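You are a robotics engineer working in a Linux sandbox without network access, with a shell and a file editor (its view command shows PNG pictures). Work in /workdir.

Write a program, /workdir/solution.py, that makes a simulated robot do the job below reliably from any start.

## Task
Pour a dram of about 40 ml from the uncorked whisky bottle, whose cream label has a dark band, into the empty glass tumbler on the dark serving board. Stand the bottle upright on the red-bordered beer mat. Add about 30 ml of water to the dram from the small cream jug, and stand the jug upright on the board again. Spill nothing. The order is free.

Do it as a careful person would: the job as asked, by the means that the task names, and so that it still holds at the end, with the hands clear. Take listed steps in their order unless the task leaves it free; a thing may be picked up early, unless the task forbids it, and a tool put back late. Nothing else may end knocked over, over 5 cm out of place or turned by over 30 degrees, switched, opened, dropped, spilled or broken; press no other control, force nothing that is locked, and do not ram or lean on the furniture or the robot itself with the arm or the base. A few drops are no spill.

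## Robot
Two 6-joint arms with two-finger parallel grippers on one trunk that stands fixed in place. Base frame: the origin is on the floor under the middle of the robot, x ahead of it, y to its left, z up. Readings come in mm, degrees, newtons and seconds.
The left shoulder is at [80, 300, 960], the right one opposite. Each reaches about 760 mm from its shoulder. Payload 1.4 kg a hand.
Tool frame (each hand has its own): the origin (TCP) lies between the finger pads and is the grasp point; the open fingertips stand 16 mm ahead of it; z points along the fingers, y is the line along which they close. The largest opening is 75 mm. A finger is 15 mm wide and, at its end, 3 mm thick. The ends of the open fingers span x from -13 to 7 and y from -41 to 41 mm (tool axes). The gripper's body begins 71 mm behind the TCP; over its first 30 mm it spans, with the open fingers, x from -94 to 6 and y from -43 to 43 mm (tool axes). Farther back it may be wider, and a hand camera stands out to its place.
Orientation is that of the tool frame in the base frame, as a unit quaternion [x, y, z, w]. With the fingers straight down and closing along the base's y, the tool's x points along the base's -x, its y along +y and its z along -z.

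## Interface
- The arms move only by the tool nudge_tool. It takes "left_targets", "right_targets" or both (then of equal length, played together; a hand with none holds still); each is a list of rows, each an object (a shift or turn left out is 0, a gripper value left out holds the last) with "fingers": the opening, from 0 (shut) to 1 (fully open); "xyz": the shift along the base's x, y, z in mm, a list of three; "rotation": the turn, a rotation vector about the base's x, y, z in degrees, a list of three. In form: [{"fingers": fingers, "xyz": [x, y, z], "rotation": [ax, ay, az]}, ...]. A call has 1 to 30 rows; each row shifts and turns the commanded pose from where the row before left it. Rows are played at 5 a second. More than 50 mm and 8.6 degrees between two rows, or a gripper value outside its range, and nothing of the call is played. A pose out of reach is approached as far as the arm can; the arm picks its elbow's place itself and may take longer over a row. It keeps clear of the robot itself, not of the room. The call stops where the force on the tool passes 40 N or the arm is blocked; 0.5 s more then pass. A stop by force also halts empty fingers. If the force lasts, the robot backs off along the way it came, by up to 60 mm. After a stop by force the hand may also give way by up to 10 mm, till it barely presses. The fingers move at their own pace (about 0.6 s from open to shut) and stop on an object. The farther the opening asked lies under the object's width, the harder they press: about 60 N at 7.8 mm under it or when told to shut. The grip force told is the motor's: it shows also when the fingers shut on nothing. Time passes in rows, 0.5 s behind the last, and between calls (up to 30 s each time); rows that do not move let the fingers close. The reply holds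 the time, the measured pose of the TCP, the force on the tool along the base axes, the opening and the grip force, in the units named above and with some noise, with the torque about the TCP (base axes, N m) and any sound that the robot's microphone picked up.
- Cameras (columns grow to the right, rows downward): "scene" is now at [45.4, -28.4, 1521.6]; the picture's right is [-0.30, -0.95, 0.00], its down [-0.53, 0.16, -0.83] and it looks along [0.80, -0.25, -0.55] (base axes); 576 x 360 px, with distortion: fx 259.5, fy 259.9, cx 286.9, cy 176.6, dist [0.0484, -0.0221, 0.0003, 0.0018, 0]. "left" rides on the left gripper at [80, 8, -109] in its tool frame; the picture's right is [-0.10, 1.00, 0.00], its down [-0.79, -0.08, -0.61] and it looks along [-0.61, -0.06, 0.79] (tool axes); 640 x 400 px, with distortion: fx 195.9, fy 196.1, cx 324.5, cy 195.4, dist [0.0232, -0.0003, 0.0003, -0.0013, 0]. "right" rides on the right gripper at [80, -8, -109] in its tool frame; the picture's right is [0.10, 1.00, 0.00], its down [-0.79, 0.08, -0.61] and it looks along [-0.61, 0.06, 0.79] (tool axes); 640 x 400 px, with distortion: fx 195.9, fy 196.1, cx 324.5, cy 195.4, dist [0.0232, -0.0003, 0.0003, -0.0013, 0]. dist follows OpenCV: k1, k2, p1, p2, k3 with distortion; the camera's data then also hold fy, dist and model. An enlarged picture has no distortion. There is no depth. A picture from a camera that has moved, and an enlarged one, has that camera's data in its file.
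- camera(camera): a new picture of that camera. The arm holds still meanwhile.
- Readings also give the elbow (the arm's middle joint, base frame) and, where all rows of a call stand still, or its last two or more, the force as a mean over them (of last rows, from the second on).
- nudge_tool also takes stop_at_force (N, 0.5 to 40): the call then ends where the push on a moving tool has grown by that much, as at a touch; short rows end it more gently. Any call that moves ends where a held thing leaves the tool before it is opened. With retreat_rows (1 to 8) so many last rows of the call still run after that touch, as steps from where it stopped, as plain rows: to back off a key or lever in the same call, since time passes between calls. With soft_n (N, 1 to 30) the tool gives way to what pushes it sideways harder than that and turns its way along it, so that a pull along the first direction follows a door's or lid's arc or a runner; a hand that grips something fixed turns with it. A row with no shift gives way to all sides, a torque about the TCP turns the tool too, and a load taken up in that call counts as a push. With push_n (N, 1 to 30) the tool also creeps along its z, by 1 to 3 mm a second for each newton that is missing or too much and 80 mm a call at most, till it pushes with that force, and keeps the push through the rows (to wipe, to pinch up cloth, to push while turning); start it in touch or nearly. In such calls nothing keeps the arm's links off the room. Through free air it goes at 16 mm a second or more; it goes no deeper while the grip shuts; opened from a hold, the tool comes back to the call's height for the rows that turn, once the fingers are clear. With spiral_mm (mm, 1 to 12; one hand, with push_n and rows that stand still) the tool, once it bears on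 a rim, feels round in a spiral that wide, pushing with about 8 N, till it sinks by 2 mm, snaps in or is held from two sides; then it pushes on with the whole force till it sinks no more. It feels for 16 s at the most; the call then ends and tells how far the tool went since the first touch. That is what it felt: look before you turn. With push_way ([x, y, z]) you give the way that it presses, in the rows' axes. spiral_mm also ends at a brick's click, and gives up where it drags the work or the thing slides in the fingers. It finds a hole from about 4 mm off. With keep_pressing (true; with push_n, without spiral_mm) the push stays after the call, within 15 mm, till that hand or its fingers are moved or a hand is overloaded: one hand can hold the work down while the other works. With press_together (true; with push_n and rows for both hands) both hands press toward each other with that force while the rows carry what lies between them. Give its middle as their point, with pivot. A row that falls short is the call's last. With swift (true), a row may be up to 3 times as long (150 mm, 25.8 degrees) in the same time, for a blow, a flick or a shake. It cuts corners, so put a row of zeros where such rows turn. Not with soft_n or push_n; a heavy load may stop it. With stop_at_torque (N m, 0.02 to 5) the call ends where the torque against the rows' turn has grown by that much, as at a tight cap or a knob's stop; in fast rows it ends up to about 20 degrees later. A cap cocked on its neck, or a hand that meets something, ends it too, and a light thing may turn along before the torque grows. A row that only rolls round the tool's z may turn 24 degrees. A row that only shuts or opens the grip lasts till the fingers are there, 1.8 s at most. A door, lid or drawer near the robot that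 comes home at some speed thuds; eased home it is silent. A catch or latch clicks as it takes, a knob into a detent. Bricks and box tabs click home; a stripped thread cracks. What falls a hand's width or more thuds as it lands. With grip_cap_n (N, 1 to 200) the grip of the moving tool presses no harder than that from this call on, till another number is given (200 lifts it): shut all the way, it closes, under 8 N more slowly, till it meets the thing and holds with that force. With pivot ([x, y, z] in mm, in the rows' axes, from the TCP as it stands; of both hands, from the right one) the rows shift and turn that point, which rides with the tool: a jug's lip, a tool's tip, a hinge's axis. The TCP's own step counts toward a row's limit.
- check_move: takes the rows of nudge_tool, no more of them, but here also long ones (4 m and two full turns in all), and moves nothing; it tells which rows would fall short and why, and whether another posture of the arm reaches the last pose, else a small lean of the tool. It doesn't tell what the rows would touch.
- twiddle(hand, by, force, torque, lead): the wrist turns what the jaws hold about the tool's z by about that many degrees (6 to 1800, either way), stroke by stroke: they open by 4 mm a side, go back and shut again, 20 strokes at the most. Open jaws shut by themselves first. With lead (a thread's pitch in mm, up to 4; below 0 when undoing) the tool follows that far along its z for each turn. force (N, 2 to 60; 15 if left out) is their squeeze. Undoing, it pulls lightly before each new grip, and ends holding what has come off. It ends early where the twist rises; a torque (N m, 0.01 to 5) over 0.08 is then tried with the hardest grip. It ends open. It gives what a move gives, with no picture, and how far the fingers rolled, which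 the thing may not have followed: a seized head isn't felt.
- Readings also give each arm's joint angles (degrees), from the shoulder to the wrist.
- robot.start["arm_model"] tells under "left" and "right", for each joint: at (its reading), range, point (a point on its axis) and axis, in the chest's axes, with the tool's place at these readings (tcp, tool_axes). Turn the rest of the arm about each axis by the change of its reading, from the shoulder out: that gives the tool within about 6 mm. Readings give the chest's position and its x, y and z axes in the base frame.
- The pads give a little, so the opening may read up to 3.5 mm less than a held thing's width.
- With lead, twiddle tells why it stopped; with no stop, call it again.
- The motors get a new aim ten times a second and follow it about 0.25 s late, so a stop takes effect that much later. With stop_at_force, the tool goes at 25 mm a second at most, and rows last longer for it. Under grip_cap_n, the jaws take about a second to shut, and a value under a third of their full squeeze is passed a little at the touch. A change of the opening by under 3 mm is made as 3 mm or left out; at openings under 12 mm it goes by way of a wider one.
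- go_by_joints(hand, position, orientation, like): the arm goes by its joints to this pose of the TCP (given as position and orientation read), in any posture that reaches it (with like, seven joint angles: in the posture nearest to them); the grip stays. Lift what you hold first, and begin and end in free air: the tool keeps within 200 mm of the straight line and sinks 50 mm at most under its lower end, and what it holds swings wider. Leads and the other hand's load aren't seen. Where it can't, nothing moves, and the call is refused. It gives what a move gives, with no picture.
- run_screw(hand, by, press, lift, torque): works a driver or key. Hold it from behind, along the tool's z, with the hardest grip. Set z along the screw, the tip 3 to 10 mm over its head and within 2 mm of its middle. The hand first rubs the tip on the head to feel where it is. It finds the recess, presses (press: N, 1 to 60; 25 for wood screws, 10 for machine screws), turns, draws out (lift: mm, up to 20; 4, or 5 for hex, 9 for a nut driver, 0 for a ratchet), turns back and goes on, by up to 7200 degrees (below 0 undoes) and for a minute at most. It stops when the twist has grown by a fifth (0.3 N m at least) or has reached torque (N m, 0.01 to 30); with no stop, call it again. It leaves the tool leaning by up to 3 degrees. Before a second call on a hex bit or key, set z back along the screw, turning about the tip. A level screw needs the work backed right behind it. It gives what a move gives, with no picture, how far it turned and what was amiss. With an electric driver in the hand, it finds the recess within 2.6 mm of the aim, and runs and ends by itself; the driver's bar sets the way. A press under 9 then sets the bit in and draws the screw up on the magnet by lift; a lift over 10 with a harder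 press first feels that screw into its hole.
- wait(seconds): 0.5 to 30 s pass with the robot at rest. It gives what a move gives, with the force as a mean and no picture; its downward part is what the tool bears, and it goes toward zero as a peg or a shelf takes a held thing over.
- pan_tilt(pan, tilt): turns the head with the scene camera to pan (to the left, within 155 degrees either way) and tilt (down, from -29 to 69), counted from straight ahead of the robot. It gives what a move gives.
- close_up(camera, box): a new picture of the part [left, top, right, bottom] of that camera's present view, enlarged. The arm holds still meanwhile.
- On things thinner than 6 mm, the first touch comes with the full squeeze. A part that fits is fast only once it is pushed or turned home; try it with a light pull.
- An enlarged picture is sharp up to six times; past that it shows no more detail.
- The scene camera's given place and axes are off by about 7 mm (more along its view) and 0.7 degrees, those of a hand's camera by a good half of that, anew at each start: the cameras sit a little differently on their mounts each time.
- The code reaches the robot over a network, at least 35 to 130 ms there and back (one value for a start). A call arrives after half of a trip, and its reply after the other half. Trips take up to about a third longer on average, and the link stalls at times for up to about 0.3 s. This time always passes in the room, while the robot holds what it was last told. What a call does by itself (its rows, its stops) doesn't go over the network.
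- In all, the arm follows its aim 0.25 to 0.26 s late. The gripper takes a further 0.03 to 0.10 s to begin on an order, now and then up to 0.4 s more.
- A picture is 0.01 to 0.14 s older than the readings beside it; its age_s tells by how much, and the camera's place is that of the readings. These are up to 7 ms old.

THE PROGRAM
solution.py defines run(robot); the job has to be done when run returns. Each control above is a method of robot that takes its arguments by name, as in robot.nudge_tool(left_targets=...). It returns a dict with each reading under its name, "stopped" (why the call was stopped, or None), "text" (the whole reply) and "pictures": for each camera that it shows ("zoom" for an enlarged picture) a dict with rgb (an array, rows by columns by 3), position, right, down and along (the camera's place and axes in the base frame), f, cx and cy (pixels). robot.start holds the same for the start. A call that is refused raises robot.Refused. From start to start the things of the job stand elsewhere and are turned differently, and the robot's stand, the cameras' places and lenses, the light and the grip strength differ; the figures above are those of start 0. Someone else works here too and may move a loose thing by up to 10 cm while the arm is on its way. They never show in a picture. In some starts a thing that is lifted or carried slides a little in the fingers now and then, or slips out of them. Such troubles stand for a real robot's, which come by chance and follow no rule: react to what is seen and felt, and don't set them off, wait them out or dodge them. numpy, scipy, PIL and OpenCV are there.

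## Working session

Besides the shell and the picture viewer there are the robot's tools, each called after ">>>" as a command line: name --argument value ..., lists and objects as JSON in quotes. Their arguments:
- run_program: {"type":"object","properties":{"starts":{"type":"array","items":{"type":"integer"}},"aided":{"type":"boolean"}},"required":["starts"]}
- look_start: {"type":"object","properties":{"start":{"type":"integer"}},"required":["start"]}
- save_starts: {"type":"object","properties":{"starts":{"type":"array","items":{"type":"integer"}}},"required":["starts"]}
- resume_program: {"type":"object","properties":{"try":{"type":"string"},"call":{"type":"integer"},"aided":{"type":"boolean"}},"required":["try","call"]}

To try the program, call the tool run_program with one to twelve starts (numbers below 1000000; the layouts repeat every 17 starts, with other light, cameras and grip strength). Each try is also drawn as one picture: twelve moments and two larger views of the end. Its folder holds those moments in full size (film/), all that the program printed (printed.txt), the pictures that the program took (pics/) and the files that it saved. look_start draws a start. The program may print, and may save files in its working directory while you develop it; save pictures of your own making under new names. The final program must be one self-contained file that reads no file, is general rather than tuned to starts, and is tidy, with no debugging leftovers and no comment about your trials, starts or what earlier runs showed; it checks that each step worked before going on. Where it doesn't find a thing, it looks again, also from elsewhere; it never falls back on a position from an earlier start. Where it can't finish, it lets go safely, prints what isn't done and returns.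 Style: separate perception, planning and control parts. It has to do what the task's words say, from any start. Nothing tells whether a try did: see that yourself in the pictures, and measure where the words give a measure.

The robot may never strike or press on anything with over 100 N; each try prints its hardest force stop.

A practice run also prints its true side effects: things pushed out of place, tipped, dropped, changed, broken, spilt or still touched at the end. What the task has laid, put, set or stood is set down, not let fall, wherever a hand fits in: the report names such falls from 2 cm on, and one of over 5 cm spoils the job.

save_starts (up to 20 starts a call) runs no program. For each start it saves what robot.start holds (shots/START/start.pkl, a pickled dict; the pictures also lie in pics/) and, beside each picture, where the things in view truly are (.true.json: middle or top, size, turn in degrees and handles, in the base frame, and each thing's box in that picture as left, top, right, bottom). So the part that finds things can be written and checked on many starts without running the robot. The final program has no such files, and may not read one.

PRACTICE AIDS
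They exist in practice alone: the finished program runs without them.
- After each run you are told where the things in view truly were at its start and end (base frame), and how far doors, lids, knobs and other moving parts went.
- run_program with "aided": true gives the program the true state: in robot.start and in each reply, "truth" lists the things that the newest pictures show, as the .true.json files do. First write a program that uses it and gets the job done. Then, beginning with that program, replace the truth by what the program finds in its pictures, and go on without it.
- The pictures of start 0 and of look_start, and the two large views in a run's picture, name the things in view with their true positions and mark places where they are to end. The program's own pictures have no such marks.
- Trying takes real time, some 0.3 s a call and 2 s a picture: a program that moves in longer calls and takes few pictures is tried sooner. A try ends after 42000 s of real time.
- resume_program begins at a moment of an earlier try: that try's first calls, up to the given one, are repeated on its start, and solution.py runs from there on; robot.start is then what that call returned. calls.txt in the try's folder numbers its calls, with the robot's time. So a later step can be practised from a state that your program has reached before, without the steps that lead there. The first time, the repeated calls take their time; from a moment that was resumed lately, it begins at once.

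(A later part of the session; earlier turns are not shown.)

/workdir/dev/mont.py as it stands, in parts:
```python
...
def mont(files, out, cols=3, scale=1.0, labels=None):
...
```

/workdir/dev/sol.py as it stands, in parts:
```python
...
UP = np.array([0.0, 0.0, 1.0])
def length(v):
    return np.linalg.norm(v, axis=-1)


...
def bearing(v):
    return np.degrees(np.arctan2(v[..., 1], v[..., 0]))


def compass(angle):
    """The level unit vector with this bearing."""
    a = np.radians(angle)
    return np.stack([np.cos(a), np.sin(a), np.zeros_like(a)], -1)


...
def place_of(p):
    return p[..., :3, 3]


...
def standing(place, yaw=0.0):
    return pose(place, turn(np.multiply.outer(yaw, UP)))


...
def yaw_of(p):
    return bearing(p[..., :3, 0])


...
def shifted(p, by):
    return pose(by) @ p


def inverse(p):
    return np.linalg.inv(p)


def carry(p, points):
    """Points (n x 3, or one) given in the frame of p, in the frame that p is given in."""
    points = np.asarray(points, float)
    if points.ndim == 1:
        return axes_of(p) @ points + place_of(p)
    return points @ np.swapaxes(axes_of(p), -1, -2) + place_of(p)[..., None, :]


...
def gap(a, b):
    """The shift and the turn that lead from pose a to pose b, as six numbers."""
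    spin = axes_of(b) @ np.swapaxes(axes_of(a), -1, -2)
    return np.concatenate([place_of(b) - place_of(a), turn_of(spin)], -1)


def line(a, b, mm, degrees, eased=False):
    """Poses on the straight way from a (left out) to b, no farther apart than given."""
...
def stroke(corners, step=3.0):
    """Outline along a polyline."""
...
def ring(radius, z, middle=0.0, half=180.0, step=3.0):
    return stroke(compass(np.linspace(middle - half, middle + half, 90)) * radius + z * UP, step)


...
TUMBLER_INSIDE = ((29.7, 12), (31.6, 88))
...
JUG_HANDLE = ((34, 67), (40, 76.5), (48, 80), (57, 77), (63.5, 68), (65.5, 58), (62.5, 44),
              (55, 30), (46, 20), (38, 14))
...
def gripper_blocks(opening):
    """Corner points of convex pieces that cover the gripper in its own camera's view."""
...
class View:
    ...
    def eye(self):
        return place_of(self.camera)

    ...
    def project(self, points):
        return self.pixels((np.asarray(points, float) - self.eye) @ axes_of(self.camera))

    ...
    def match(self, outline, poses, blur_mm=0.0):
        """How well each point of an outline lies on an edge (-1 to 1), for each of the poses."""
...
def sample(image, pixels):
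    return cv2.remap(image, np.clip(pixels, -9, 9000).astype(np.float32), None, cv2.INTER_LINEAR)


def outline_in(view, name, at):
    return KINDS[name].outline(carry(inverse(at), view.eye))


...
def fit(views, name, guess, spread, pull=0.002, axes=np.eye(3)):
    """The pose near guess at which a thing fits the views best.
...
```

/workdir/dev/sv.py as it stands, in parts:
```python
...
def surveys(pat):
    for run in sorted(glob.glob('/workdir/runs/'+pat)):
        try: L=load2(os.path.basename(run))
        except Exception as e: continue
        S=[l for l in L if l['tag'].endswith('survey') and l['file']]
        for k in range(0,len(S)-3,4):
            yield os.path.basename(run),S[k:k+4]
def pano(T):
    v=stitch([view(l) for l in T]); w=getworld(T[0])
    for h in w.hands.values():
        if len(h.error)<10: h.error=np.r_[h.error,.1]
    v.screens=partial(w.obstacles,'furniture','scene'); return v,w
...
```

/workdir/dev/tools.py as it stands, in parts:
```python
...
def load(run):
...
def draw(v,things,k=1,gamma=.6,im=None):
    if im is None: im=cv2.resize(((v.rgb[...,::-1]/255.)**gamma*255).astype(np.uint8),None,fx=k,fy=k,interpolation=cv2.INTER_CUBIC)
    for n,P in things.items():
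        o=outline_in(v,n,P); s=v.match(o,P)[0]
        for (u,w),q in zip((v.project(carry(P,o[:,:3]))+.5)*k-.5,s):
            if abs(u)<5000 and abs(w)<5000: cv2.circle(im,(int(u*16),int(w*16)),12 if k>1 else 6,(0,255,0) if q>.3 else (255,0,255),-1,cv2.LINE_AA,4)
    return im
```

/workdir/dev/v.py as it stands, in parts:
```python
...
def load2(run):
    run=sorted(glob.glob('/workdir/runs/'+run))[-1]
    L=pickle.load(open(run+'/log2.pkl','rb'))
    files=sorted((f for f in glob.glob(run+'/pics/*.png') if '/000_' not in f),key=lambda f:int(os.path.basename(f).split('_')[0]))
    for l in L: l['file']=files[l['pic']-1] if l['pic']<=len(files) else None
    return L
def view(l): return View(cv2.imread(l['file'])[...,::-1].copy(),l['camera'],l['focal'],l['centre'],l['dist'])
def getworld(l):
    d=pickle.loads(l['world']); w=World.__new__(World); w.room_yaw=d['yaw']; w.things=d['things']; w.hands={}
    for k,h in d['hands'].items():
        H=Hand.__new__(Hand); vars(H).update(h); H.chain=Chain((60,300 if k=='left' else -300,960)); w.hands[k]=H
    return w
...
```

```bash
cd /workdir/dev && cat > t18.py <<'E'
from sv import *
Y=np.arange(0,360,4.); far=np.abs((Y+180)%360-180)>25
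core=stroke([(-r,0,z) for r,z in JUG_HANDLE],3)[:,:3]
body=np.vstack([ring(22,z,step=18)[:,:3] for z in (20,45,70)])
def feats(V,at0):
    S=[];N=[];C=[]
    for y in Y:
        at=at0@standing((0,0,0),y); O=[outline_in(v,'jug',at) for v in V]
        S.append([sum(v.match(o,at,b)[0].sum() for v,o in zip(V,O)) for b in(.7,1.5)]); N.append(sum(map(len,O)))
        c=[]
        for v in V:
            if not hasattr(v,'g'): v.g=v.rgb.astype(np.float32)
            ref=np.median(sample(v.g,v.project(carry(at,body))[None])[0],0)
            c.append(np.log((sample(v.g,v.project(carry(at,core))[None])[0]+10)/(ref+10)))
        C.append(np.vstack(c))
    return np.array(S),np.array(N),np.array(C)
out={2:[],1:[],0:[]}
FIX={('026_start414',250):-63,('024_start212',276):17,('020_start58',402):-52}
last=None
for run,T in surveys('02[0-6]_*'):
    th=T[0]['things']; w=getworld(T[0])
    if 'jug' not in th or any(h.held=='jug' for h in w.hands.values()): continue
    if last is not None and last[0]==run and length(gap(last[1],th['jug']))<4: continue
    last=(run,th['jug']); v,w=pano(T)
    out[0].append((*feats([v],standing(place_of(th['jug']),FIX.get((run,T[0]['n']),yaw_of(th['jug']))+2)),run[9:],T[0]['n']))
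for run in sorted(glob.glob('/workdir/runs/02[0-6]_*')):
    run=os.path.basename(run)
    try: L=load2(run)
    except Exception: continue
    for i,l in enumerate(L):
        if not l['file'] or l['cam']=='scene' or not(l['tag'].endswith('pick_up/travel/confirm') or l['tag'].endswith('pick_up/confirm')): continue
        w=getworld(l)
        if 'jug' not in w.things or np.allclose(w.things['jug'],l['things']['jug']): continue
        ls=[l]+([L[i+1]] if L[i+1]['cam']=='scene' and L[i+1]['tag']==l['tag'] else [])
        at0=l['things']['jug']
        for (r,n),y in FIX.items():
            if r==run and n<l['n']<n+25: at0=standing(place_of(at0),y)
        out[len(ls)].append((*feats([view(x) for x in ls],at0),run[9:],l['n']))
pickle.dump(out,open('Y.pkl','wb'))
E
python3 t18.py; cat > t19.py <<'E'
import pickle,numpy as np
out=pickle.load(open('Y.pkl','rb')); Y=np.arange(0,360,4.); far=np.abs((Y+180)%360-180)>25
for k in(0,2,1):
  for base,cw in((.2,0),(.3,0),(.4,0),(.2,1),(.3,1),(.4,1),(.4,2),(.5,2)):
    m=[]
    for S,N,C,r,n in out[k]:
        cream=np.exp(-(np.abs(C).max(-1)/.6)**2)
        s=S[:,0]-base*N+cw*(cream-1).sum(1)
        m.append((round(float(s[~far].max()-s[far].max())),r,n,int(Y[far][s[far].argmax()])))
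    m.sort(); print(k,base,cw,np.median([x[0] for x in m]),*['%d:%s/%d@%d'%x for x in m[:6]])
E
python3 t19.py
```

```text
0 0.2 0 59.0 0:67/5@128 1:322/5@128 2:220/5@128 5:408/427@28 5:424/5@128 8:306/434@328
0 0.3 0 59.0 5:408/427@28 6:67/5@128 7:322/5@128 8:306/434@328 9:220/5@128 9:306/316@328
0 0.4 0 58.0 5:408/427@28 8:306/434@328 9:306/316@328 9:317/225@316 10:408/309@332 12:67/5@128
0 0.2 1 61.0 0:408/427@28 3:67/5@128 6:322/5@132 7:210/226@136 8:210/267@232 8:220/5@128
0 0.3 1 61.5 0:408/427@28 8:306/316@332 8:306/434@328 8:408/309@332 10:67/5@128 11:317/225@316
0 0.4 1 61.0 0:408/427@28 8:306/316@332 8:306/434@328 8:408/309@332 11:317/225@316 16:67/5@128
0 0.4 2 60.0 1:408/427@28 7:408/309@332 8:306/316@332 9:306/434@332 12:210/226@136 13:210/267@232
0 0.5 2 60.0 1:408/427@28 7:408/309@332 8:306/316@332 9:306/434@332 13:317/225@316 18:210/226@136
2 0.2 0 64.0 0:322/323@192 1:67/255@304 9:212/284@188 13:424/322@192 14:220/196@332 17:215/266@172
2 0.3 0 51.0 -16:322/323@192 -4:212/284@188 -1:424/322@192 3:215/266@172 4:67/255@304 5:215/291@184
2 0.4 0 36.0 -31:322/323@192 -17:212/284@188 -16:424/322@192 -12:215/266@180 -11:215/291@184 -8:67/390@188
2 0.2 1 67.0 -1:67/390@28 3:322/323@192 4:67/255@332 6:317/274@192 10:322/194@160 16:212/331@164
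2 0.3 1 53.0 -12:322/323@192 -11:317/274@192 -1:67/390@28 1:212/331@180 3:62/396@60 4:67/255@332
2 0.4 1 38.0 -27:317/274@192 -27:322/323@192 -15:212/331@180 -14:62/396@60 -13:67/390@188 -6:67/337@248
2 0.4 2 41.0 -40:67/337@248 -24:206/189@120 -24:62/396@60 -23:67/390@28 -22:317/274@192 -18:322/323@192
2 0.5 2 26.0 -57:67/337@248 -41:62/396@60 -38:206/189@120 -38:317/274@192 -35:67/390@188 -34:322/323@180
1 0.2 0 17.0 -5:318/472@208 -4:307/246@204 -3:212/288@136 -3:212/291@216 -2:204/241@44 -2:312/344@300
1 0.3 0 9.0 -13:212/288@136 -13:212/291@216 -11:307/246@204 -11:318/472@208 -10:306/328@208 -8:318/455@196
1 0.4 0 1.0 -24:212/291@216 -23:212/288@140 -21:318/472@196 -20:306/328@208 -19:318/455@196 -17:307/246@204
1 0.2 1 12.0 -11:418/198@152 -9:204/370@176 -8:208/202@156 -8:208/210@152 -8:95/63@156 -7:112/49@156
1 0.3 1 5.0 -21:418/198@152 -19:204/370@176 -18:208/202@156 -18:208/210@152 -18:95/63@156 -17:112/49@156
1 0.4 1 -2.0 -32:418/198@152 -30:204/370@176 -29:208/210@152 -29:95/63@156 -28:208/202@156 -27:112/49@156
1 0.4 2 -7.0 -46:420/374@160 -44:63/380@168 -43:204/370@176 -42:52/233@168 -40:418/198@152 -39:306/335@192
1 0.5 2 -16.0 -57:420/374@160 -55:63/380@168 -54:204/370@176 -52:52/233@168 -50:418/198@152 -49:306/335@192
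```

```bash
cd /workdir/dev && cat > t17.py <<'E'
from sv import *
from collections import Counter
bad=Counter(); n=0
for run,T in surveys('02[0-6]_*'):
    th=T[0]['things']; n+=1
    for k,h in(('dasher',(50,63)),('jar',(-50,-127))):
        if k not in th: bad[run,k,'none']+=1; continue
        p=place_of(inverse(th['board'])@th[k])[:2]
        if length(p-h)>8: bad[run,k,tuple((p/10).round().astype(int).tolist())]+=1
    for k in('mat','tumbler','bottle','jug'):
        if k not in th: bad[run,k,'none']+=1
print(n,dict(bad))
E
python3 t17.py; grep -h "search dasher" ../runs/02[4-6]*/trace.txt | awk '{print $(NF-3), $(NF-2)}' | sort -n | awk '{a[NR]=$0} END{for(i=1;i<=8;i++)printf "%s | ",a[i]; print a[int(NR/2)]}'
```

```text
309 {('022_start78', 'jar', (-4, -14)): 1, ('025_start309', 'jar', (-4, -14)): 1, ('025_start320', 'jar', (-4, -13)): 6, ('026_start414', 'dasher', (-9, 16)): 5, ('026_start414', 'dasher', (-9, 15)): 1, ('026_start414', 'dasher', (-8, 16)): 3, ('026_start414', 'dasher', (-8, 15)): 1}
0.43 0.80 | 0.44 0.84 | 0.44 1.00 | 0.46 0.82 | 0.48 0.79 | 0.48 0.86 | 0.48 0.86 | 0.48 1.00 | 0.63 1.00
```

```bash
cd /workdir && grep -E "tilt|ring|calm|fit tumbler" runs/026_start417/trace.txt | sed -E 's/ +/ /g' | cut -c1-110 | awk '/ring/{printf "%s ",$4; next} {print}' | head -70
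```

```text
 33 43.1 fit tumbler [ 0.2 -0.6 0. 0. 0. 0. ] score 0.53 [('r', 0.37, 1.0), ('s', 0.69, 1.0)] dt 0.20
 37 46.0 fit tumbler [ 0.7 -0.4 0. 0. 0. 0. ] score 0.61 [('r', 0.64, 1.0), ('s', 0.58, 0.76)] dt 0.20
 41 50.5 fit tumbler [0.2 0.2 0. 0. 0. 0. ] score 0.60 [('r', 0.61, 1.0), ('s', 0.58, 0.76)] dt 0.19
 45 55.1 fit tumbler [0.2 0.2 0. 0. 0. 0. ] score 0.60 [('r', 0.61, 1.0), ('s', 0.57, 0.76)] dt 0.19
 46 55.1 fit tumbler [ 1.2 1.1 -0.5 0. 0. 0. ] score 0.66 [('r', 0.66, 1.0)] dt 0.09
 46 55.1 fit tumbler [-2.5 -1. -0.5 0. 0. 0. ] score 0.68 [('r', 0.68, 1.0)] dt 0.08
 46 55.1 fit tumbler [ 1.9 0.3 -0.4 0. 0. 0. ] score 0.68 [('r', 0.68, 1.0)] dt 0.07
 46 55.1 fit tumbler [-0. 0.3 -0.5 0. 0. 0. ] score 0.67 [('r', 0.67, 1.0)] dt 0.07
 46 55.1 fit tumbler [ 4.5 1.7 -0.4 0. 0. 0. ] score 0.67 [('r', 0.67, 1.0)] dt 0.07
 46 55.1 fit tumbler [ 9.1 3.2 -0.4 0. 0. 0. ] score 0.67 [('r', 0.67, 1.0)] dt 0.07
0.00 0.00 0.00  52 60.1 calm 0.00 0.21
 58 66.9 tilt 74.00 is 73.89
 59 68.1 tilt 68.00 is 68.18
0.00 0.00 0.00  65 71.8 calm 0.00 0.23
 66 74.8 tilt 80.00 is 80.12
 67 76.0 tilt 74.00 is 73.96
0.00 0.00 0.00  73 79.7 calm 0.00 0.24
 79 86.1 tilt 82.15 is 81.91
 80 87.2 tilt 76.15 is 76.14
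0.00 0.00 0.00  86 90.9 calm 0.00 0.23
 87 94.0 tilt 84.31 is 84.41
 88 95.1 tilt 78.31 is 78.38
0.00 0.00 0.00  94 98.8 calm 0.00 0.36
 95 101.9 tilt 86.46 is 86.03
 96 103.1 tilt 80.46 is 80.57
0.00 0.00 0.00 102 106.7 calm 0.00 0.26
108 113.1 tilt 88.62 is 88.89
109 114.3 tilt 82.62 is 83.01
0.00 0.00 0.00 115 118.0 calm 0.00 0.27
116 121.0 tilt 90.77 is 90.89
117 122.2 tilt 84.77 is 84.77
0.00 0.00 0.00 123 125.9 calm 0.00 0.18
124 128.9 tilt 92.92 is 93.14
125 130.1 tilt 86.92 is 87.10
0.00 0.00 0.00 131 133.8 calm 0.00 0.24
137 139.9 tilt 95.33 is 95.36
138 141.0 tilt 89.33 is 89.45
0.00 0.00 0.00 144 144.8 calm 0.00 0.37
145 147.9 tilt 99.00 is 99.06
146 149.1 tilt 93.00 is 93.48
33.15 33.15 33.15 152 152.7 calm 33.15 1.45
153 155.8 tilt 99.25 is 99.39
154 157.0 tilt 93.25 is 93.74
43.78 41.65 40.94 40.94 162 161.9 calm 41.17 1.46
163 165.1 tilt 68 is 68.28
229 295.7 fit tumbler [0.2 0.9 0. 0. 0. 0. ] score 0.58 [('l', 0.52, 1.0), ('s', 0.64, 1.0)] dt 0.20
232 298.6 fit tumbler [-0.2 1.2 0. 0. 0. 0. ] score 0.66 [('l', 0.66, 1.0)] dt 0.08
237 304.1 fit tumbler [ 0.4 -1.1 0. 0. 0. 0. ] score 0.47 [('l', 0.47, 1.0)] dt 0.09
248 316.9 fit tumbler [ 0.1 -1.1 -0.6 -0.9 -1.5 -1.8] score 0.60 [('s', 0.64, 0.24), ('l', 0.57, 0.74), ('r', 
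248 316.9 fit tumbler [-0. -1. -0.6 -0.8 -1.4 1.5] score 0.59 [('s', 0.65, 0.24), ('l', 0.56, 0.74), ('r', 0.6
248 316.9 fit tumbler [ 0. -1.1 13.4 -0.8 -1.4 1.6] score 0.59 [('s', 0.65, 0.24), ('l', 0.56, 0.74), ('r', 0.
253 319.9 fit tumbler [-1.7 0.8 0.3 0.7 1.2 0.3] score 0.57 [('s', 0.6, 0.25), ('l', 0.55, 0.74), ('r', 0.51, 
253 319.9 fit tumbler [-1.7 0.6 0.2 0.3 1.2 -1. ] score 0.56 [('s', 0.6, 0.25), ('l', 0.56, 0.74), ('r', 0.51,
253 319.9 fit tumbler [-1.4 0.5 14.2 0.3 1.1 -0.8] score 0.56 [('s', 0.61, 0.25), ('l', 0.57, 0.74), ('r', 0.4
294 375.9 fit tumbler [1.5 1.3 0. 0. 0. 0. ] score 0.54 [('l', 0.49, 1.0), ('s', 0.58, 1.0)] dt 0.18
298 378.8 fit tumbler [-0.9 -0.1 0. 0. 0. 0. ] score 0.57 [('l', 0.5, 1.0), ('s', 0.63, 1.0)] dt 0.18
302 381.6 fit tumbler [ 0.4 -0.2 0. 0. 0. 0. ] score 0.53 [('l', 0.42, 1.0), ('s', 0.65, 1.0)] dt 0.20
306 385.8 fit tumbler [-0.3 -0.3 0. 0. 0. 0. ] score 0.52 [('l', 0.4, 1.0), ('s', 0.64, 1.0)] dt 0.19
307 385.8 fit tumbler [-9.7 6.9 -0.8 0. 0. 0. ] score 0.58 [('l', 0.58, 1.0)] dt 0.09
307 385.8 fit tumbler [-5.8 4.1 -0.8 0. 0. 0. ] score 0.59 [('l', 0.59, 1.0)] dt 0.07
307 385.8 fit tumbler [-1.9 1.4 -0.8 0. 0. 0. ] score 0.59 [('l', 0.59, 1.0)] dt 0.07
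307 385.8 fit tumbler [ 2. -1.4 -0.8 0. 0. 0. ] score 0.59 [('l', 0.59, 1.0)] dt 0.07
307 385.8 fit tumbler [ 5.9 -4.2 -0.7 0. 0. 0. ] score 0.59 [('l', 0.59, 1.0)] dt 0.07
307 385.8 fit tumbler [ 9.8 -7. -0.7 0. 0. 0. ] score 0.58 [('l', 0.58, 1.0)] dt 0.07
47.33 47.33 47.33 313 390.8 calm 47.33 1.44
47.33 47.33 47.33 319 394.5 calm 47.33 1.45
325 400.4 tilt 39.82 is 39.97
326 401.7 tilt 33.82 is 34.13
47.33 47.33 48.05 332 405.4 calm 47.57 1.45
333 408.5 tilt 49.33 is 49.67
```

```bash
cd /workdir/dev && python3 v.py 026_start417 3 0.85 raw 152 156 158 162 313 | head; python3 - <<'E'
from v import *
L=load2('026_start417')
G=[l for l in L if l['tag'].endswith('_ring')]
sel=[l for l in G if l['n'] in(152,156,162,313)]+[G[-1]]
mont([draw(view(l),{},gamma=.7) for l in sel],'/workdir/m1.png',3,.9,[str(l['n']) for l in sel])
E
grep -E "follow left" ../runs/026_start417/trace.txt | awk '$1>=153 && $1<=170' | sed -E 's/bias \[[^]]*\]//; s/ +/ /g' | cut -c1-120
```

```text
153 155.8 follow left 8 [ 623.4 142.4 1066.4] miss [-0.1 -0.6 -0.7 0.1 -0.1 -0.1] w 5.64 o 61.60
154 157.0 follow left 3 [ 624.3 145.1 1054.8] miss [-0.3 -0.3 9.2 0. -1.5 -0.1] w 5.64 o 61.60
163 165.1 follow left 12 [ 622.9 140.8 1030.1] miss [ 0.4 -1.5 -0.5 0.2 -0.3 -0.2] w 5.64 o 61.60
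166 176.9 follow left 26 [ 649.9 279.8 1068.4] miss [ 0.2 -0.1 4.9 0.4 -0.7 0.2] w 5.64 o 61.60
167 178.2 follow left 2 [ 649.9 279.8 1068.4] miss [-0.4 -0.1 0.9 0.1 -0.3 -0. ] w 5.64 o 61.60
```

View /workdir/m1.png

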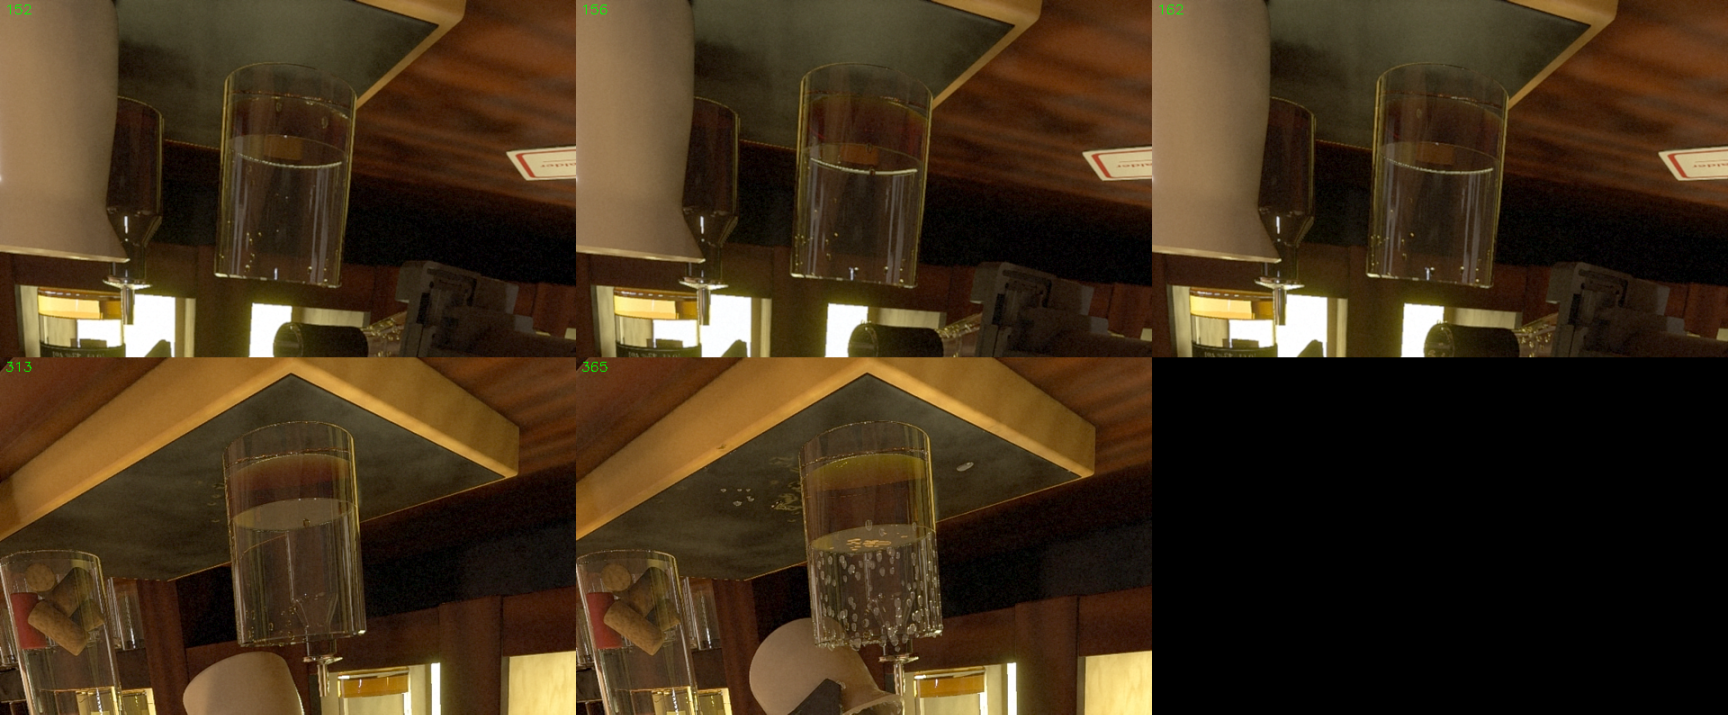

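```bash
cd /workdir/dev && python3 - <<'E'
from v import *
L=load2('026_start417')
I=[l for l in L if l['tag'].endswith('__init__')]
G=[l for l in L if l['tag'].endswith('_ring') and l['n'] in(162,313)]
out=[]
for i,g in zip(I,G):
    at=i['things']['tumbler']; v=view(g); v.camera=i['camera']
    c=v.project(carry(at,44*UP)).astype(int); K=3.5
    im=(255*(v.rgb/255.)**.6).astype(np.uint8)[max(c[1]-150,0):c[1]+150,c[0]-100:c[0]+100]; o=np.array([c[0]-100,max(c[1]-150,0)])
    im=cv2.resize(im,None,fx=K,fy=K,interpolation=cv2.INTER_CUBIC)[...,::-1].copy()
    for p in v.project(carry(at,outline_in(v,'tumbler',at)[:,:3])): cv2.circle(im,tuple(((p-o+.5)*K).astype(int).tolist()),1,(0,255,0),-1)
    near=bearing(v.eye-place_of(at))
    for z,col in((12,(255,255,0)),(26.2,(0,0,255))):
        for p in v.project(place_of(at)+ring(30,z,step=8)[:,:3]): cv2.circle(im,tuple(((p-o+.5)*K).astype(int).tolist()),1,col,-1)
    out.append(im)
h=min(o.shape[0] for o in out); cv2.imwrite('/workdir/m1.png',np.hstack([o[:h] for o in out]))
E
```

```text
(no output)
```

View /workdir/m1.png

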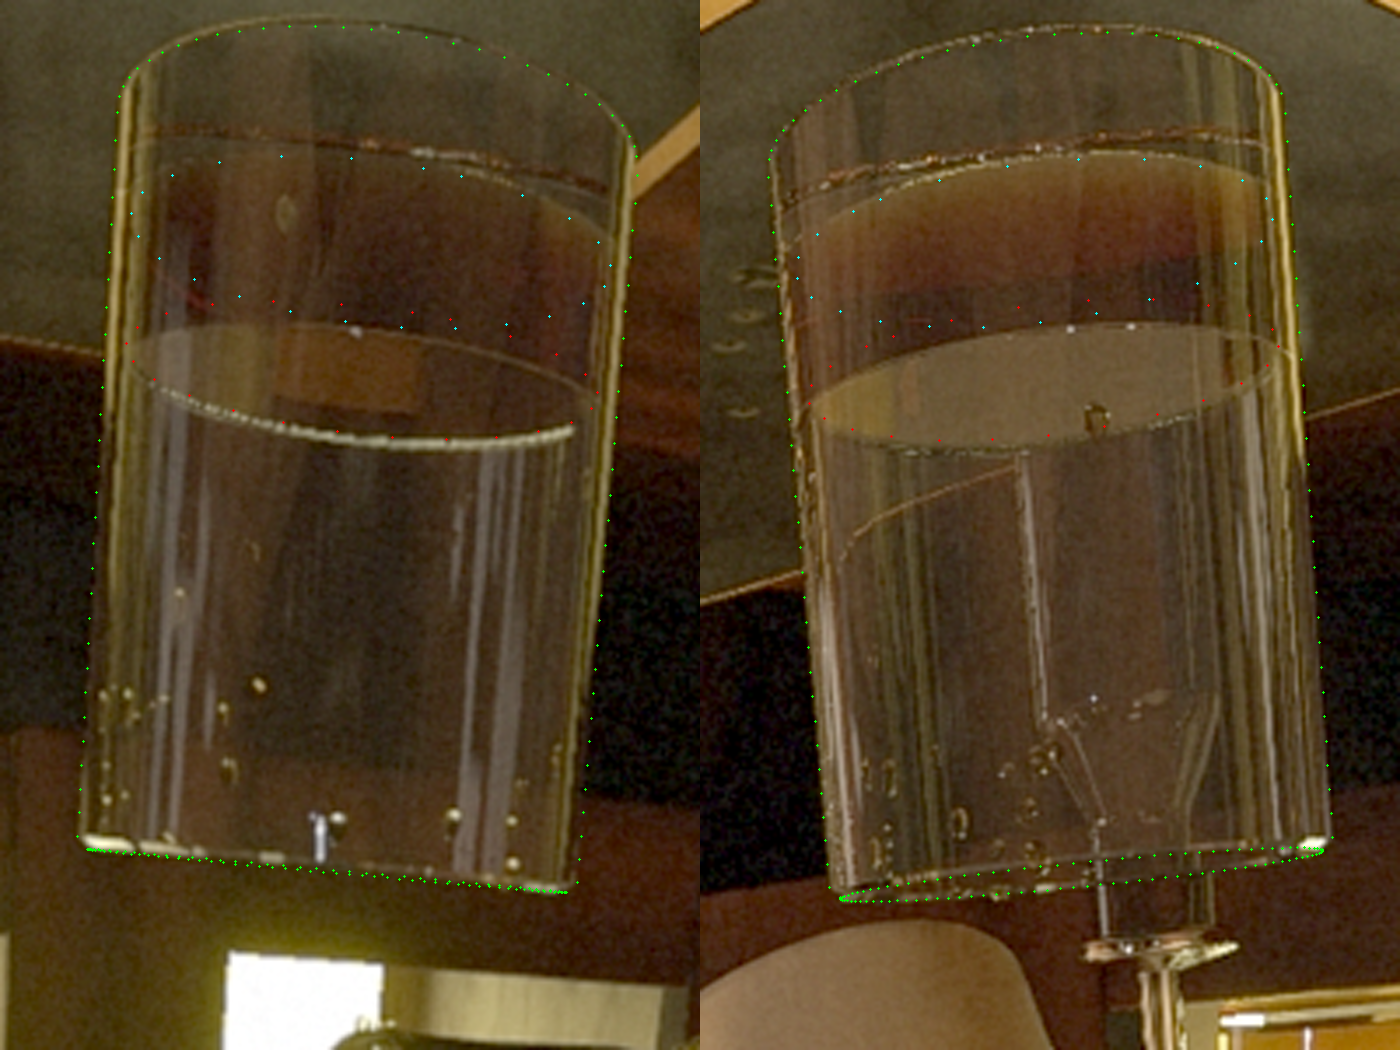

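```bash
cd /workdir/dev && cat > g11.py <<'E'
from v import *
D=[]
for run in sorted(glob.glob('/workdir/runs/02[4-9]_*')):
    run=os.path.basename(run); L=load2(run)
    idx=[i for i,l in enumerate(L) if l['tag'].endswith('__init__')]
    for a,b in zip(idx,idx[1:]+[len(L)]):
        i=L[a]; G=[l for l in L[a:b] if l['tag'].endswith('_ring')]
        if not G: continue
        w=getworld(i); v=view(i); v.screens=partial(w.obstacles,'furniture',i['cam']); h=w.hands[i['cam']]
        for block in gripper_blocks(h.opening): cv2.fillConvexPoly(v.free,cv2.convexHull(v.project(carry(h.pose,block)).astype(np.int32)),0)
        t=w.things['tumbler']; near=bearing(v.eye-place_of(t))
        fits=[fit([v],'tumbler',shifted(t,by*compass(near)),(2,2,1.5,0,0,0)) for by in range(-10,16,5)]
        D.append(dict(run=run,i=i,first=G[0],last=G[-1],guess=t,near=near,at=max(fits,key=lambda f:f.score).pose,held=[h.held for h in w.hands.values() if h.held][0],fits=[(f.score,f.pose) for f in fits]))
pickle.dump(D,open('GG.pkl','wb')); print(len(D))
E
python3 g11.py; cat > g12.py <<'E'
from v import *
D=pickle.load(open('GG.pkl','rb')); H=np.arange(-6,34,.25); out=[]
for d in D:
    if not d['run'].startswith(sys.argv[1]): continue
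    for l in ([d['first'],d['last']] if d['held']=='bottle' else [d['first']]):
        v=view(l); v.camera=d['i']['camera']
        P=place_of(d['at'])+H[:,None,None]*UP+np.multiply.outer(np.interp(H,*np.transpose(TUMBLER_INSIDE)[::-1]),compass(d['near']+np.arange(-55,56)))
        im=sample(v.rgb,v.project(P)); im=(255*(np.clip(im/np.percentile(im,99.5),0,1))**.8).astype(np.uint8)[::-1,:,::-1]
        im=cv2.resize(im,None,fx=1.6,fy=1.8).copy()
        for z in(0,12,26.2): y=int((34-z)*4*1.8); cv2.line(im,(0,y),(8,y),(0,255,0),1)
        cv2.putText(im,d['run'][-3:]+d['held'][0],(12,14),0,.45,(0,255,0)); out.append(im)
while len(out)%9: out.append(out[0]*0)
cv2.imwrite('/workdir/m1.png',np.vstack([np.hstack(out[k:k+9]) for k in range(0,len(out),9)]))
E
python3 g12.py 026
```

```text
70
```

View /workdir/m1.png

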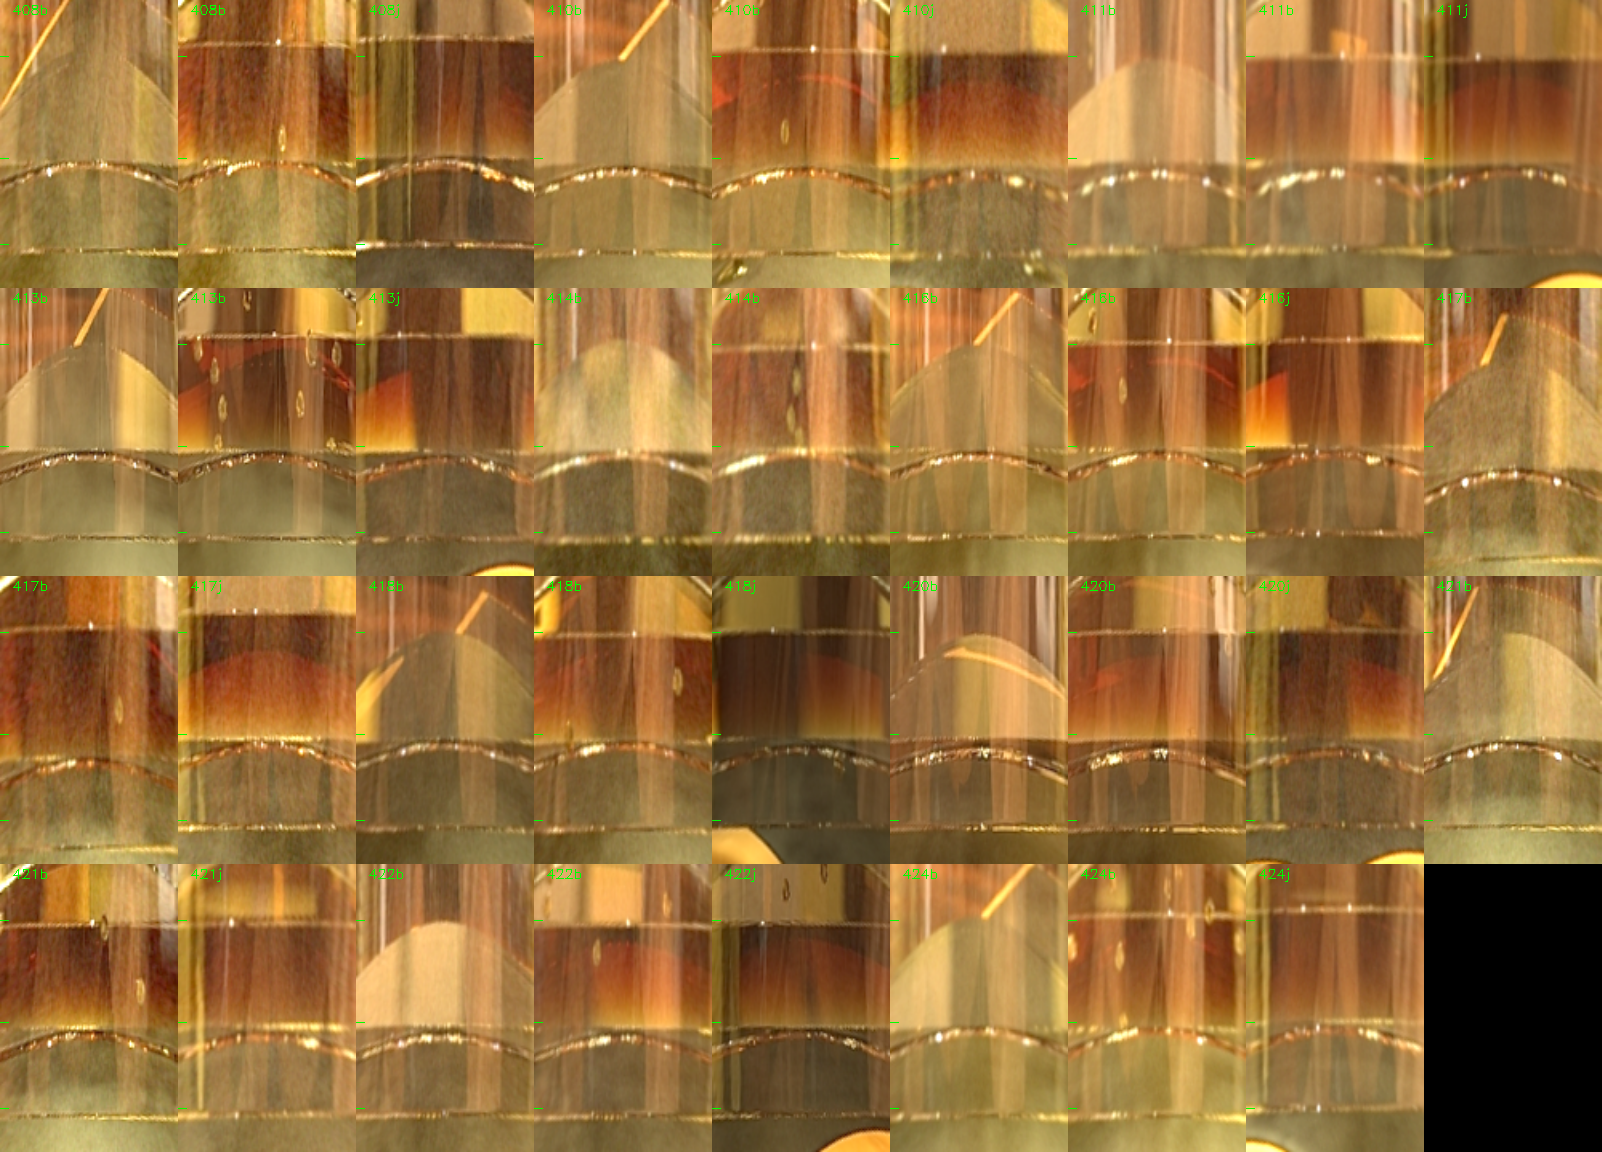

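```bash
cd /workdir/dev && cat > g13.py <<'E'
from v import *
D=pickle.load(open('GG.pkl','rb'))
def rises(v,P):
    shade=np.log(v.rgb[...,1].astype(np.float32)+14)
    w=cv2.GaussianBlur(sample(shade,v.project(P)),(0,0),3.5,sigmaY=1.4)
    return np.tanh(np.gradient(w,.25,axis=0)/.1).mean(1)
rows={}
for d in D:
    v=view(d['i']); line_=[]
    for sc,at in [(0,d['at'])]+d['fits']:
        H=np.arange(-7,7,.25); A=compass(d['near']+np.arange(-55,56))
        e=rises(v,place_of(at)+H[:,None,None]*UP+32*A)
        r=e[:-4]-e[4:]; Hm=H[2:-2]; k=r.argmax(); foot=Hm[k]; sec=r[np.abs(Hm-foot)>1.2].max()
        l=d['last'] if d['held']=='bottle' else d['first']; u=view(l); u.camera=v.camera
        H=np.arange(6,40,.25); e=rises(u,place_of(at)+H[:,None,None]*UP+np.multiply.outer(np.interp(H,*np.transpose(TUMBLER_INSIDE)[::-1]),A))
        lev=H[(e*(H>18)).argmax()]; fl=H[(e*(np.abs(H-foot-12)<2)).argmax()]
        line_.append((foot,r[k],sec,lev,fl-foot))
    a=np.array(line_); rows.setdefault(d['run'],[]).append((*a[0],np.ptp(a[:,3]-a[:,0]),np.ptp(a[:,3])))
R=np.array([r for r in rows.values() if len(r)==2]); 
print('foot',np.sort(R[...,0].ravel())); print('peak',np.sort(R[...,1].ravel())[:8],'margin',np.sort((R[...,1]-R[...,2]).ravel())[:8])
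print('raw diff',np.sort(R[:,1,3]-R[:,0,3])); print('zeroed diff',np.sort(np.diff(R[...,3]-R[...,0],axis=1).ravel()))
print('floor over foot',np.percentile(R[...,4],[5,25,50,75,95]),R[...,4].mean()); print('spread over fits',np.sort(R[...,5].ravel())[-8:],np.sort(R[...,6].ravel())[-8:])
E
python3 g13.py
```

```text
foot [-2.   -2.   -0.5  -0.5  -0.25 -0.25 -0.25 -0.25 -0.25 -0.25 -0.25 -0.25  0.    0.    0.    0.    0.    0.    0.    0.    0.    0.    0.    0.    0.    0.    0.    0.    0.    0.    0.25  0.25  0.25
  0.25  0.25  0.25  0.25  0.25  0.25  0.25  0.25  0.25  0.25  0.25  0.5   0.5   0.5   0.5   0.5   0.5   0.5   0.5   0.5   0.5   0.75  0.75  0.75  0.75  1.    1.    1.    1.    1.    1.    1.    1.25
  1.25  2.25]
peak [0.37 0.38 0.39 0.42 0.42 0.43 0.43 0.44] margin [0.09 0.09 0.13 0.16 0.16 0.18 0.2  0.22]
raw diff [-0.5  -0.5  -0.25 -0.25 -0.25 -0.25 -0.25 -0.25  0.    0.    0.    0.    0.    0.    0.    0.25  0.25  0.25  0.25  0.25  0.25  0.25  0.25  0.25  0.5   0.5   0.5   0.5   0.5   0.5   0.75  0.75  1.
  2.25]
zeroed diff [-1.   -0.75 -0.5  -0.25 -0.25  0.    0.    0.    0.    0.    0.    0.    0.    0.    0.    0.    0.    0.25  0.25  0.25  0.25  0.25  0.25  0.25  0.5   0.5   0.5   0.5   0.5   0.75  0.75  1.    2.25
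  2.5 ]
floor over foot [10.25 10.5  10.62 10.75 11.16] 10.426470588235293
spread over fits [ 9.5  11.   11.5  11.75 11.75 12.   13.   13.5 ] [5.75 5.75 6.   6.75 6.75 6.75 7.5  8.25]
```

```bash
cd /workdir/dev && cat >> g13.py <<'E'
out=[]
for k,r in rows.items():
    r=np.array(r)
    if len(r)==2 and (abs(np.diff(r[:,3]-r[:,0]))>.6 or abs(np.diff(r[:,3]))>.6):
        print(k,r[:,:5].tolist().__repr__() if 0 else r[:,:5].ravel())
        for d in D:
            if d['run']==k:
                H=np.arange(-6,34,.25); l=d['last'] if d['held']=='bottle' else d['first']; v=view(l); v.camera=d['i']['camera']
                P=place_of(d['at'])+H[:,None,None]*UP+np.multiply.outer(np.interp(H,(3,8,88),(32,29.7,31.6)),compass(d['near']+np.arange(-55,56)))
                im=sample(v.rgb,v.project(P)); im=(255*(np.clip(im/np.percentile(im,99.5),0,1))**.8).astype(np.uint8)[::-1,:,::-1]
                im=cv2.resize(im,None,fx=1.8,fy=2).copy()
                for z in(0,12,26.2): y=int((34-z)*4*2); cv2.line(im,(0,y),(8,y),(0,255,0),1)
                cv2.putText(im,d['run'][-3:]+d['held'][0],(12,14),0,.45,(0,255,0)); out.append(im)
while len(out)%8: out.append(out[0]*0)
cv2.imwrite('/workdir/m1.png',np.vstack([np.hstack(out[k:k+8]) for k in range(0,len(out),8)]))
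E
python3 g13.py | grep start
```

```text
024_start209 [ 1.    0.43  0.19 25.    5.    0.25  1.02  0.38 25.   10.5 ]
024_start214 [-0.25  0.9   0.09 26.   10.75  0.75  0.45  0.29 26.25 10.25]
025_start313 [ 0.    1.47  0.18 26.25 10.75 -0.5   0.47  0.16 26.75 11.25]
025_start318 [ 0.25  1.01  0.17 25.25 10.5   1.25  0.71  0.22 26.25 10.5 ]
026_start408 [ 0.5   0.67  0.17 27.25 10.5   0.75  1.86  0.12 28.   11.5 ]
026_start411 [ 0.    1.18  0.15 25.5  11.    0.5   0.57  0.31 25.   10.5 ]
026_start413 [ 1.    0.61  0.25 26.75 10.25  0.25  1.21  0.38 26.75 10.5 ]
026_start417 [-2.    0.42  0.33 26.   10.25  0.    1.29  0.29 28.25 11.  ]
026_start418 [ 0.25  0.77  0.17 25.25 10.5  -2.    0.37  0.13 25.5  12.75]
026_start421 [ 2.25  0.42  0.29 25.    3.75  0.    1.12  0.21 25.   10.75]
026_start424 [ 0.25  1.08  0.11 26.25 10.25  1.    1.18  0.22 27.   10.5 ]
```

View /workdir/m1.png

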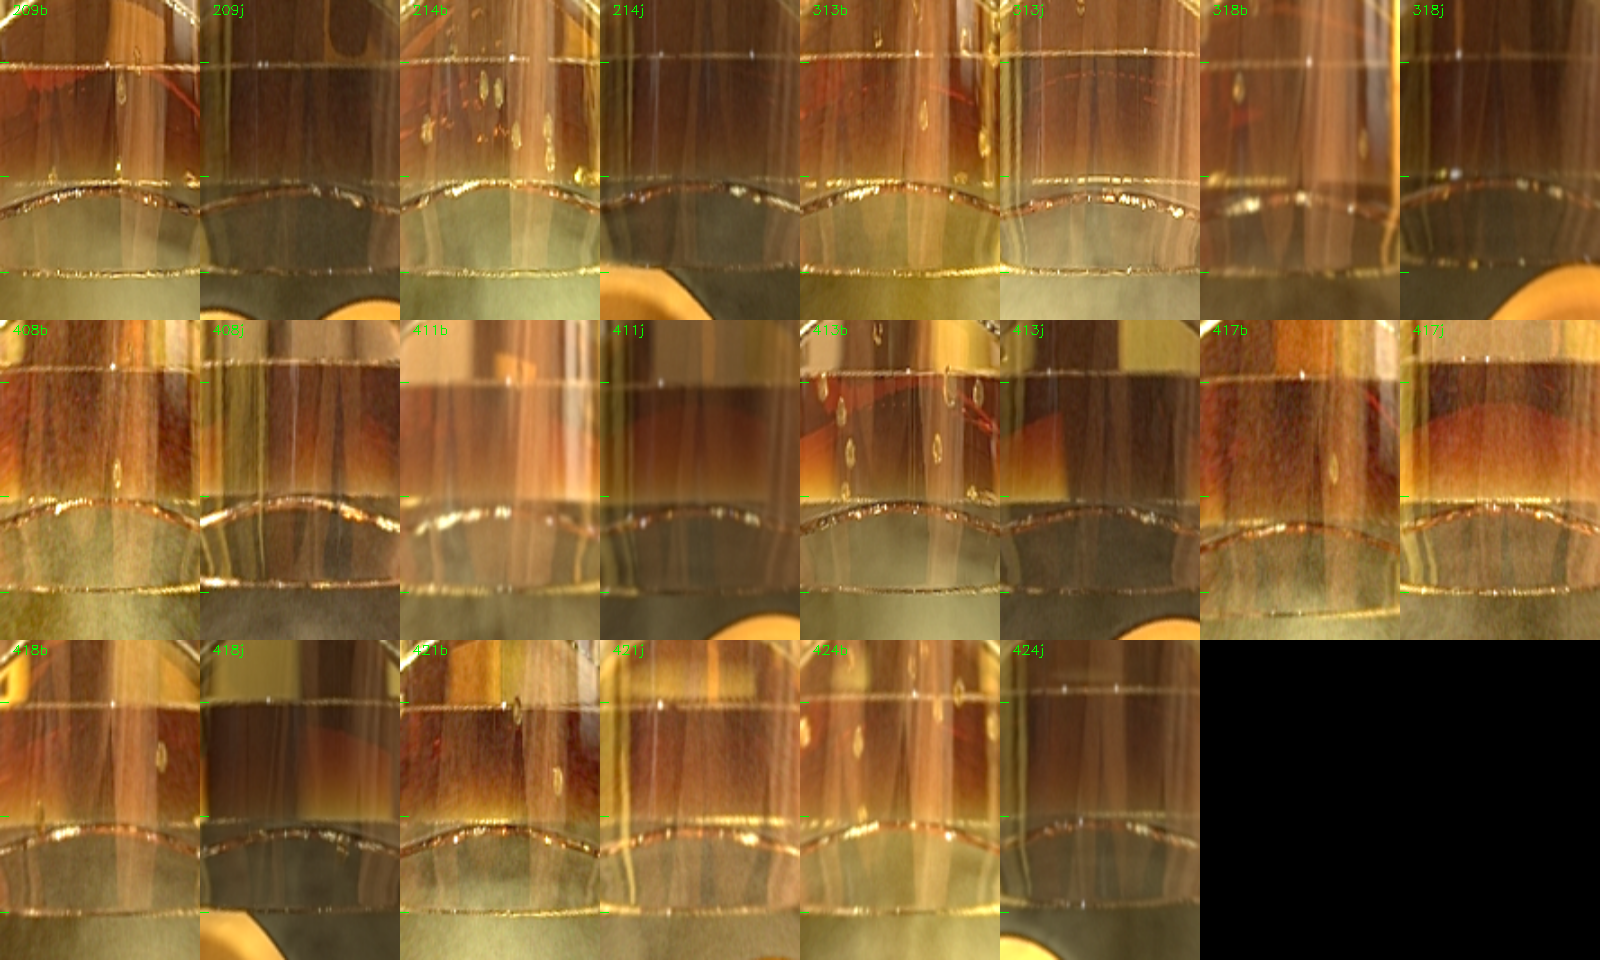

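```bash
cd /workdir/dev && cat > g14.py <<'E'
from v import *
D=pickle.load(open('GG.pkl','rb')); R=[]
for d in D:
    v=view(d['i']); at=d['at']; eye=carry(inverse(at),v.eye); near=bearing(eye); best=[]
    a=np.arange(-60,61,5.)
    for drop in np.arange(1,7,.5):
        zs=np.arange(7,13,.2); o=stroke(compass(near+a)*29.7+np.outer(-drop*(a/60)**2,UP),2)
        s=v.match(o,shifted(at,np.outer(zs,UP)),.5).mean(1); best.append((s.max(),zs[s.argmax()],drop))
    f=[]
    for r in np.arange(27,34,.5):
        zs=np.arange(-3,3,.2); s=v.match(ring(r,0,near,70,2),shifted(at,np.outer(zs,UP)),.3).mean(1); f.append((s.max(),zs[s.argmax()],r))
    zs=np.arange(10.4,13,.2); s=v.match(ring(29.7,0,near,70,2),shifted(at,np.outer(zs,UP)),.3).mean(1)
    R.append((eye[2]/length(eye[:2]),*max(best),*max(f),s.max(),zs[s.argmax()]))
R=np.array(R); R=R[R[:,0].argsort()]
for p in np.array_split(R,7): print(np.median(p,0),p.std(0)[[2,5]])
E
python3 g14.py
```

```text
[ 0.32  0.56 11.4   1.    0.55 -1.3  30.75  0.56 11.  ] [0.5 0.5]
[ 0.32  0.52 11.4   1.    0.5  -1.2  31.    0.55 11.  ] [0.37 1.15]
[ 0.33  0.56 11.4   1.    0.48 -0.9  31.    0.55 11.  ] [0.38 0.64]
[ 0.33  0.52 11.5   1.    0.53 -1.   30.    0.48 11.2 ] [0.65 0.73]
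[ 0.34  0.47 11.2   3.    0.57 -0.7  31.5   0.42 11.  ] [1.27 0.69]
[ 0.34  0.53 11.2   1.    0.55 -1.1  30.75  0.52 10.8 ] [0.45 0.38]
[ 0.35  0.55 11.2   1.5   0.54 -0.8  31.    0.51 10.9 ] [0.64 0.36]
```

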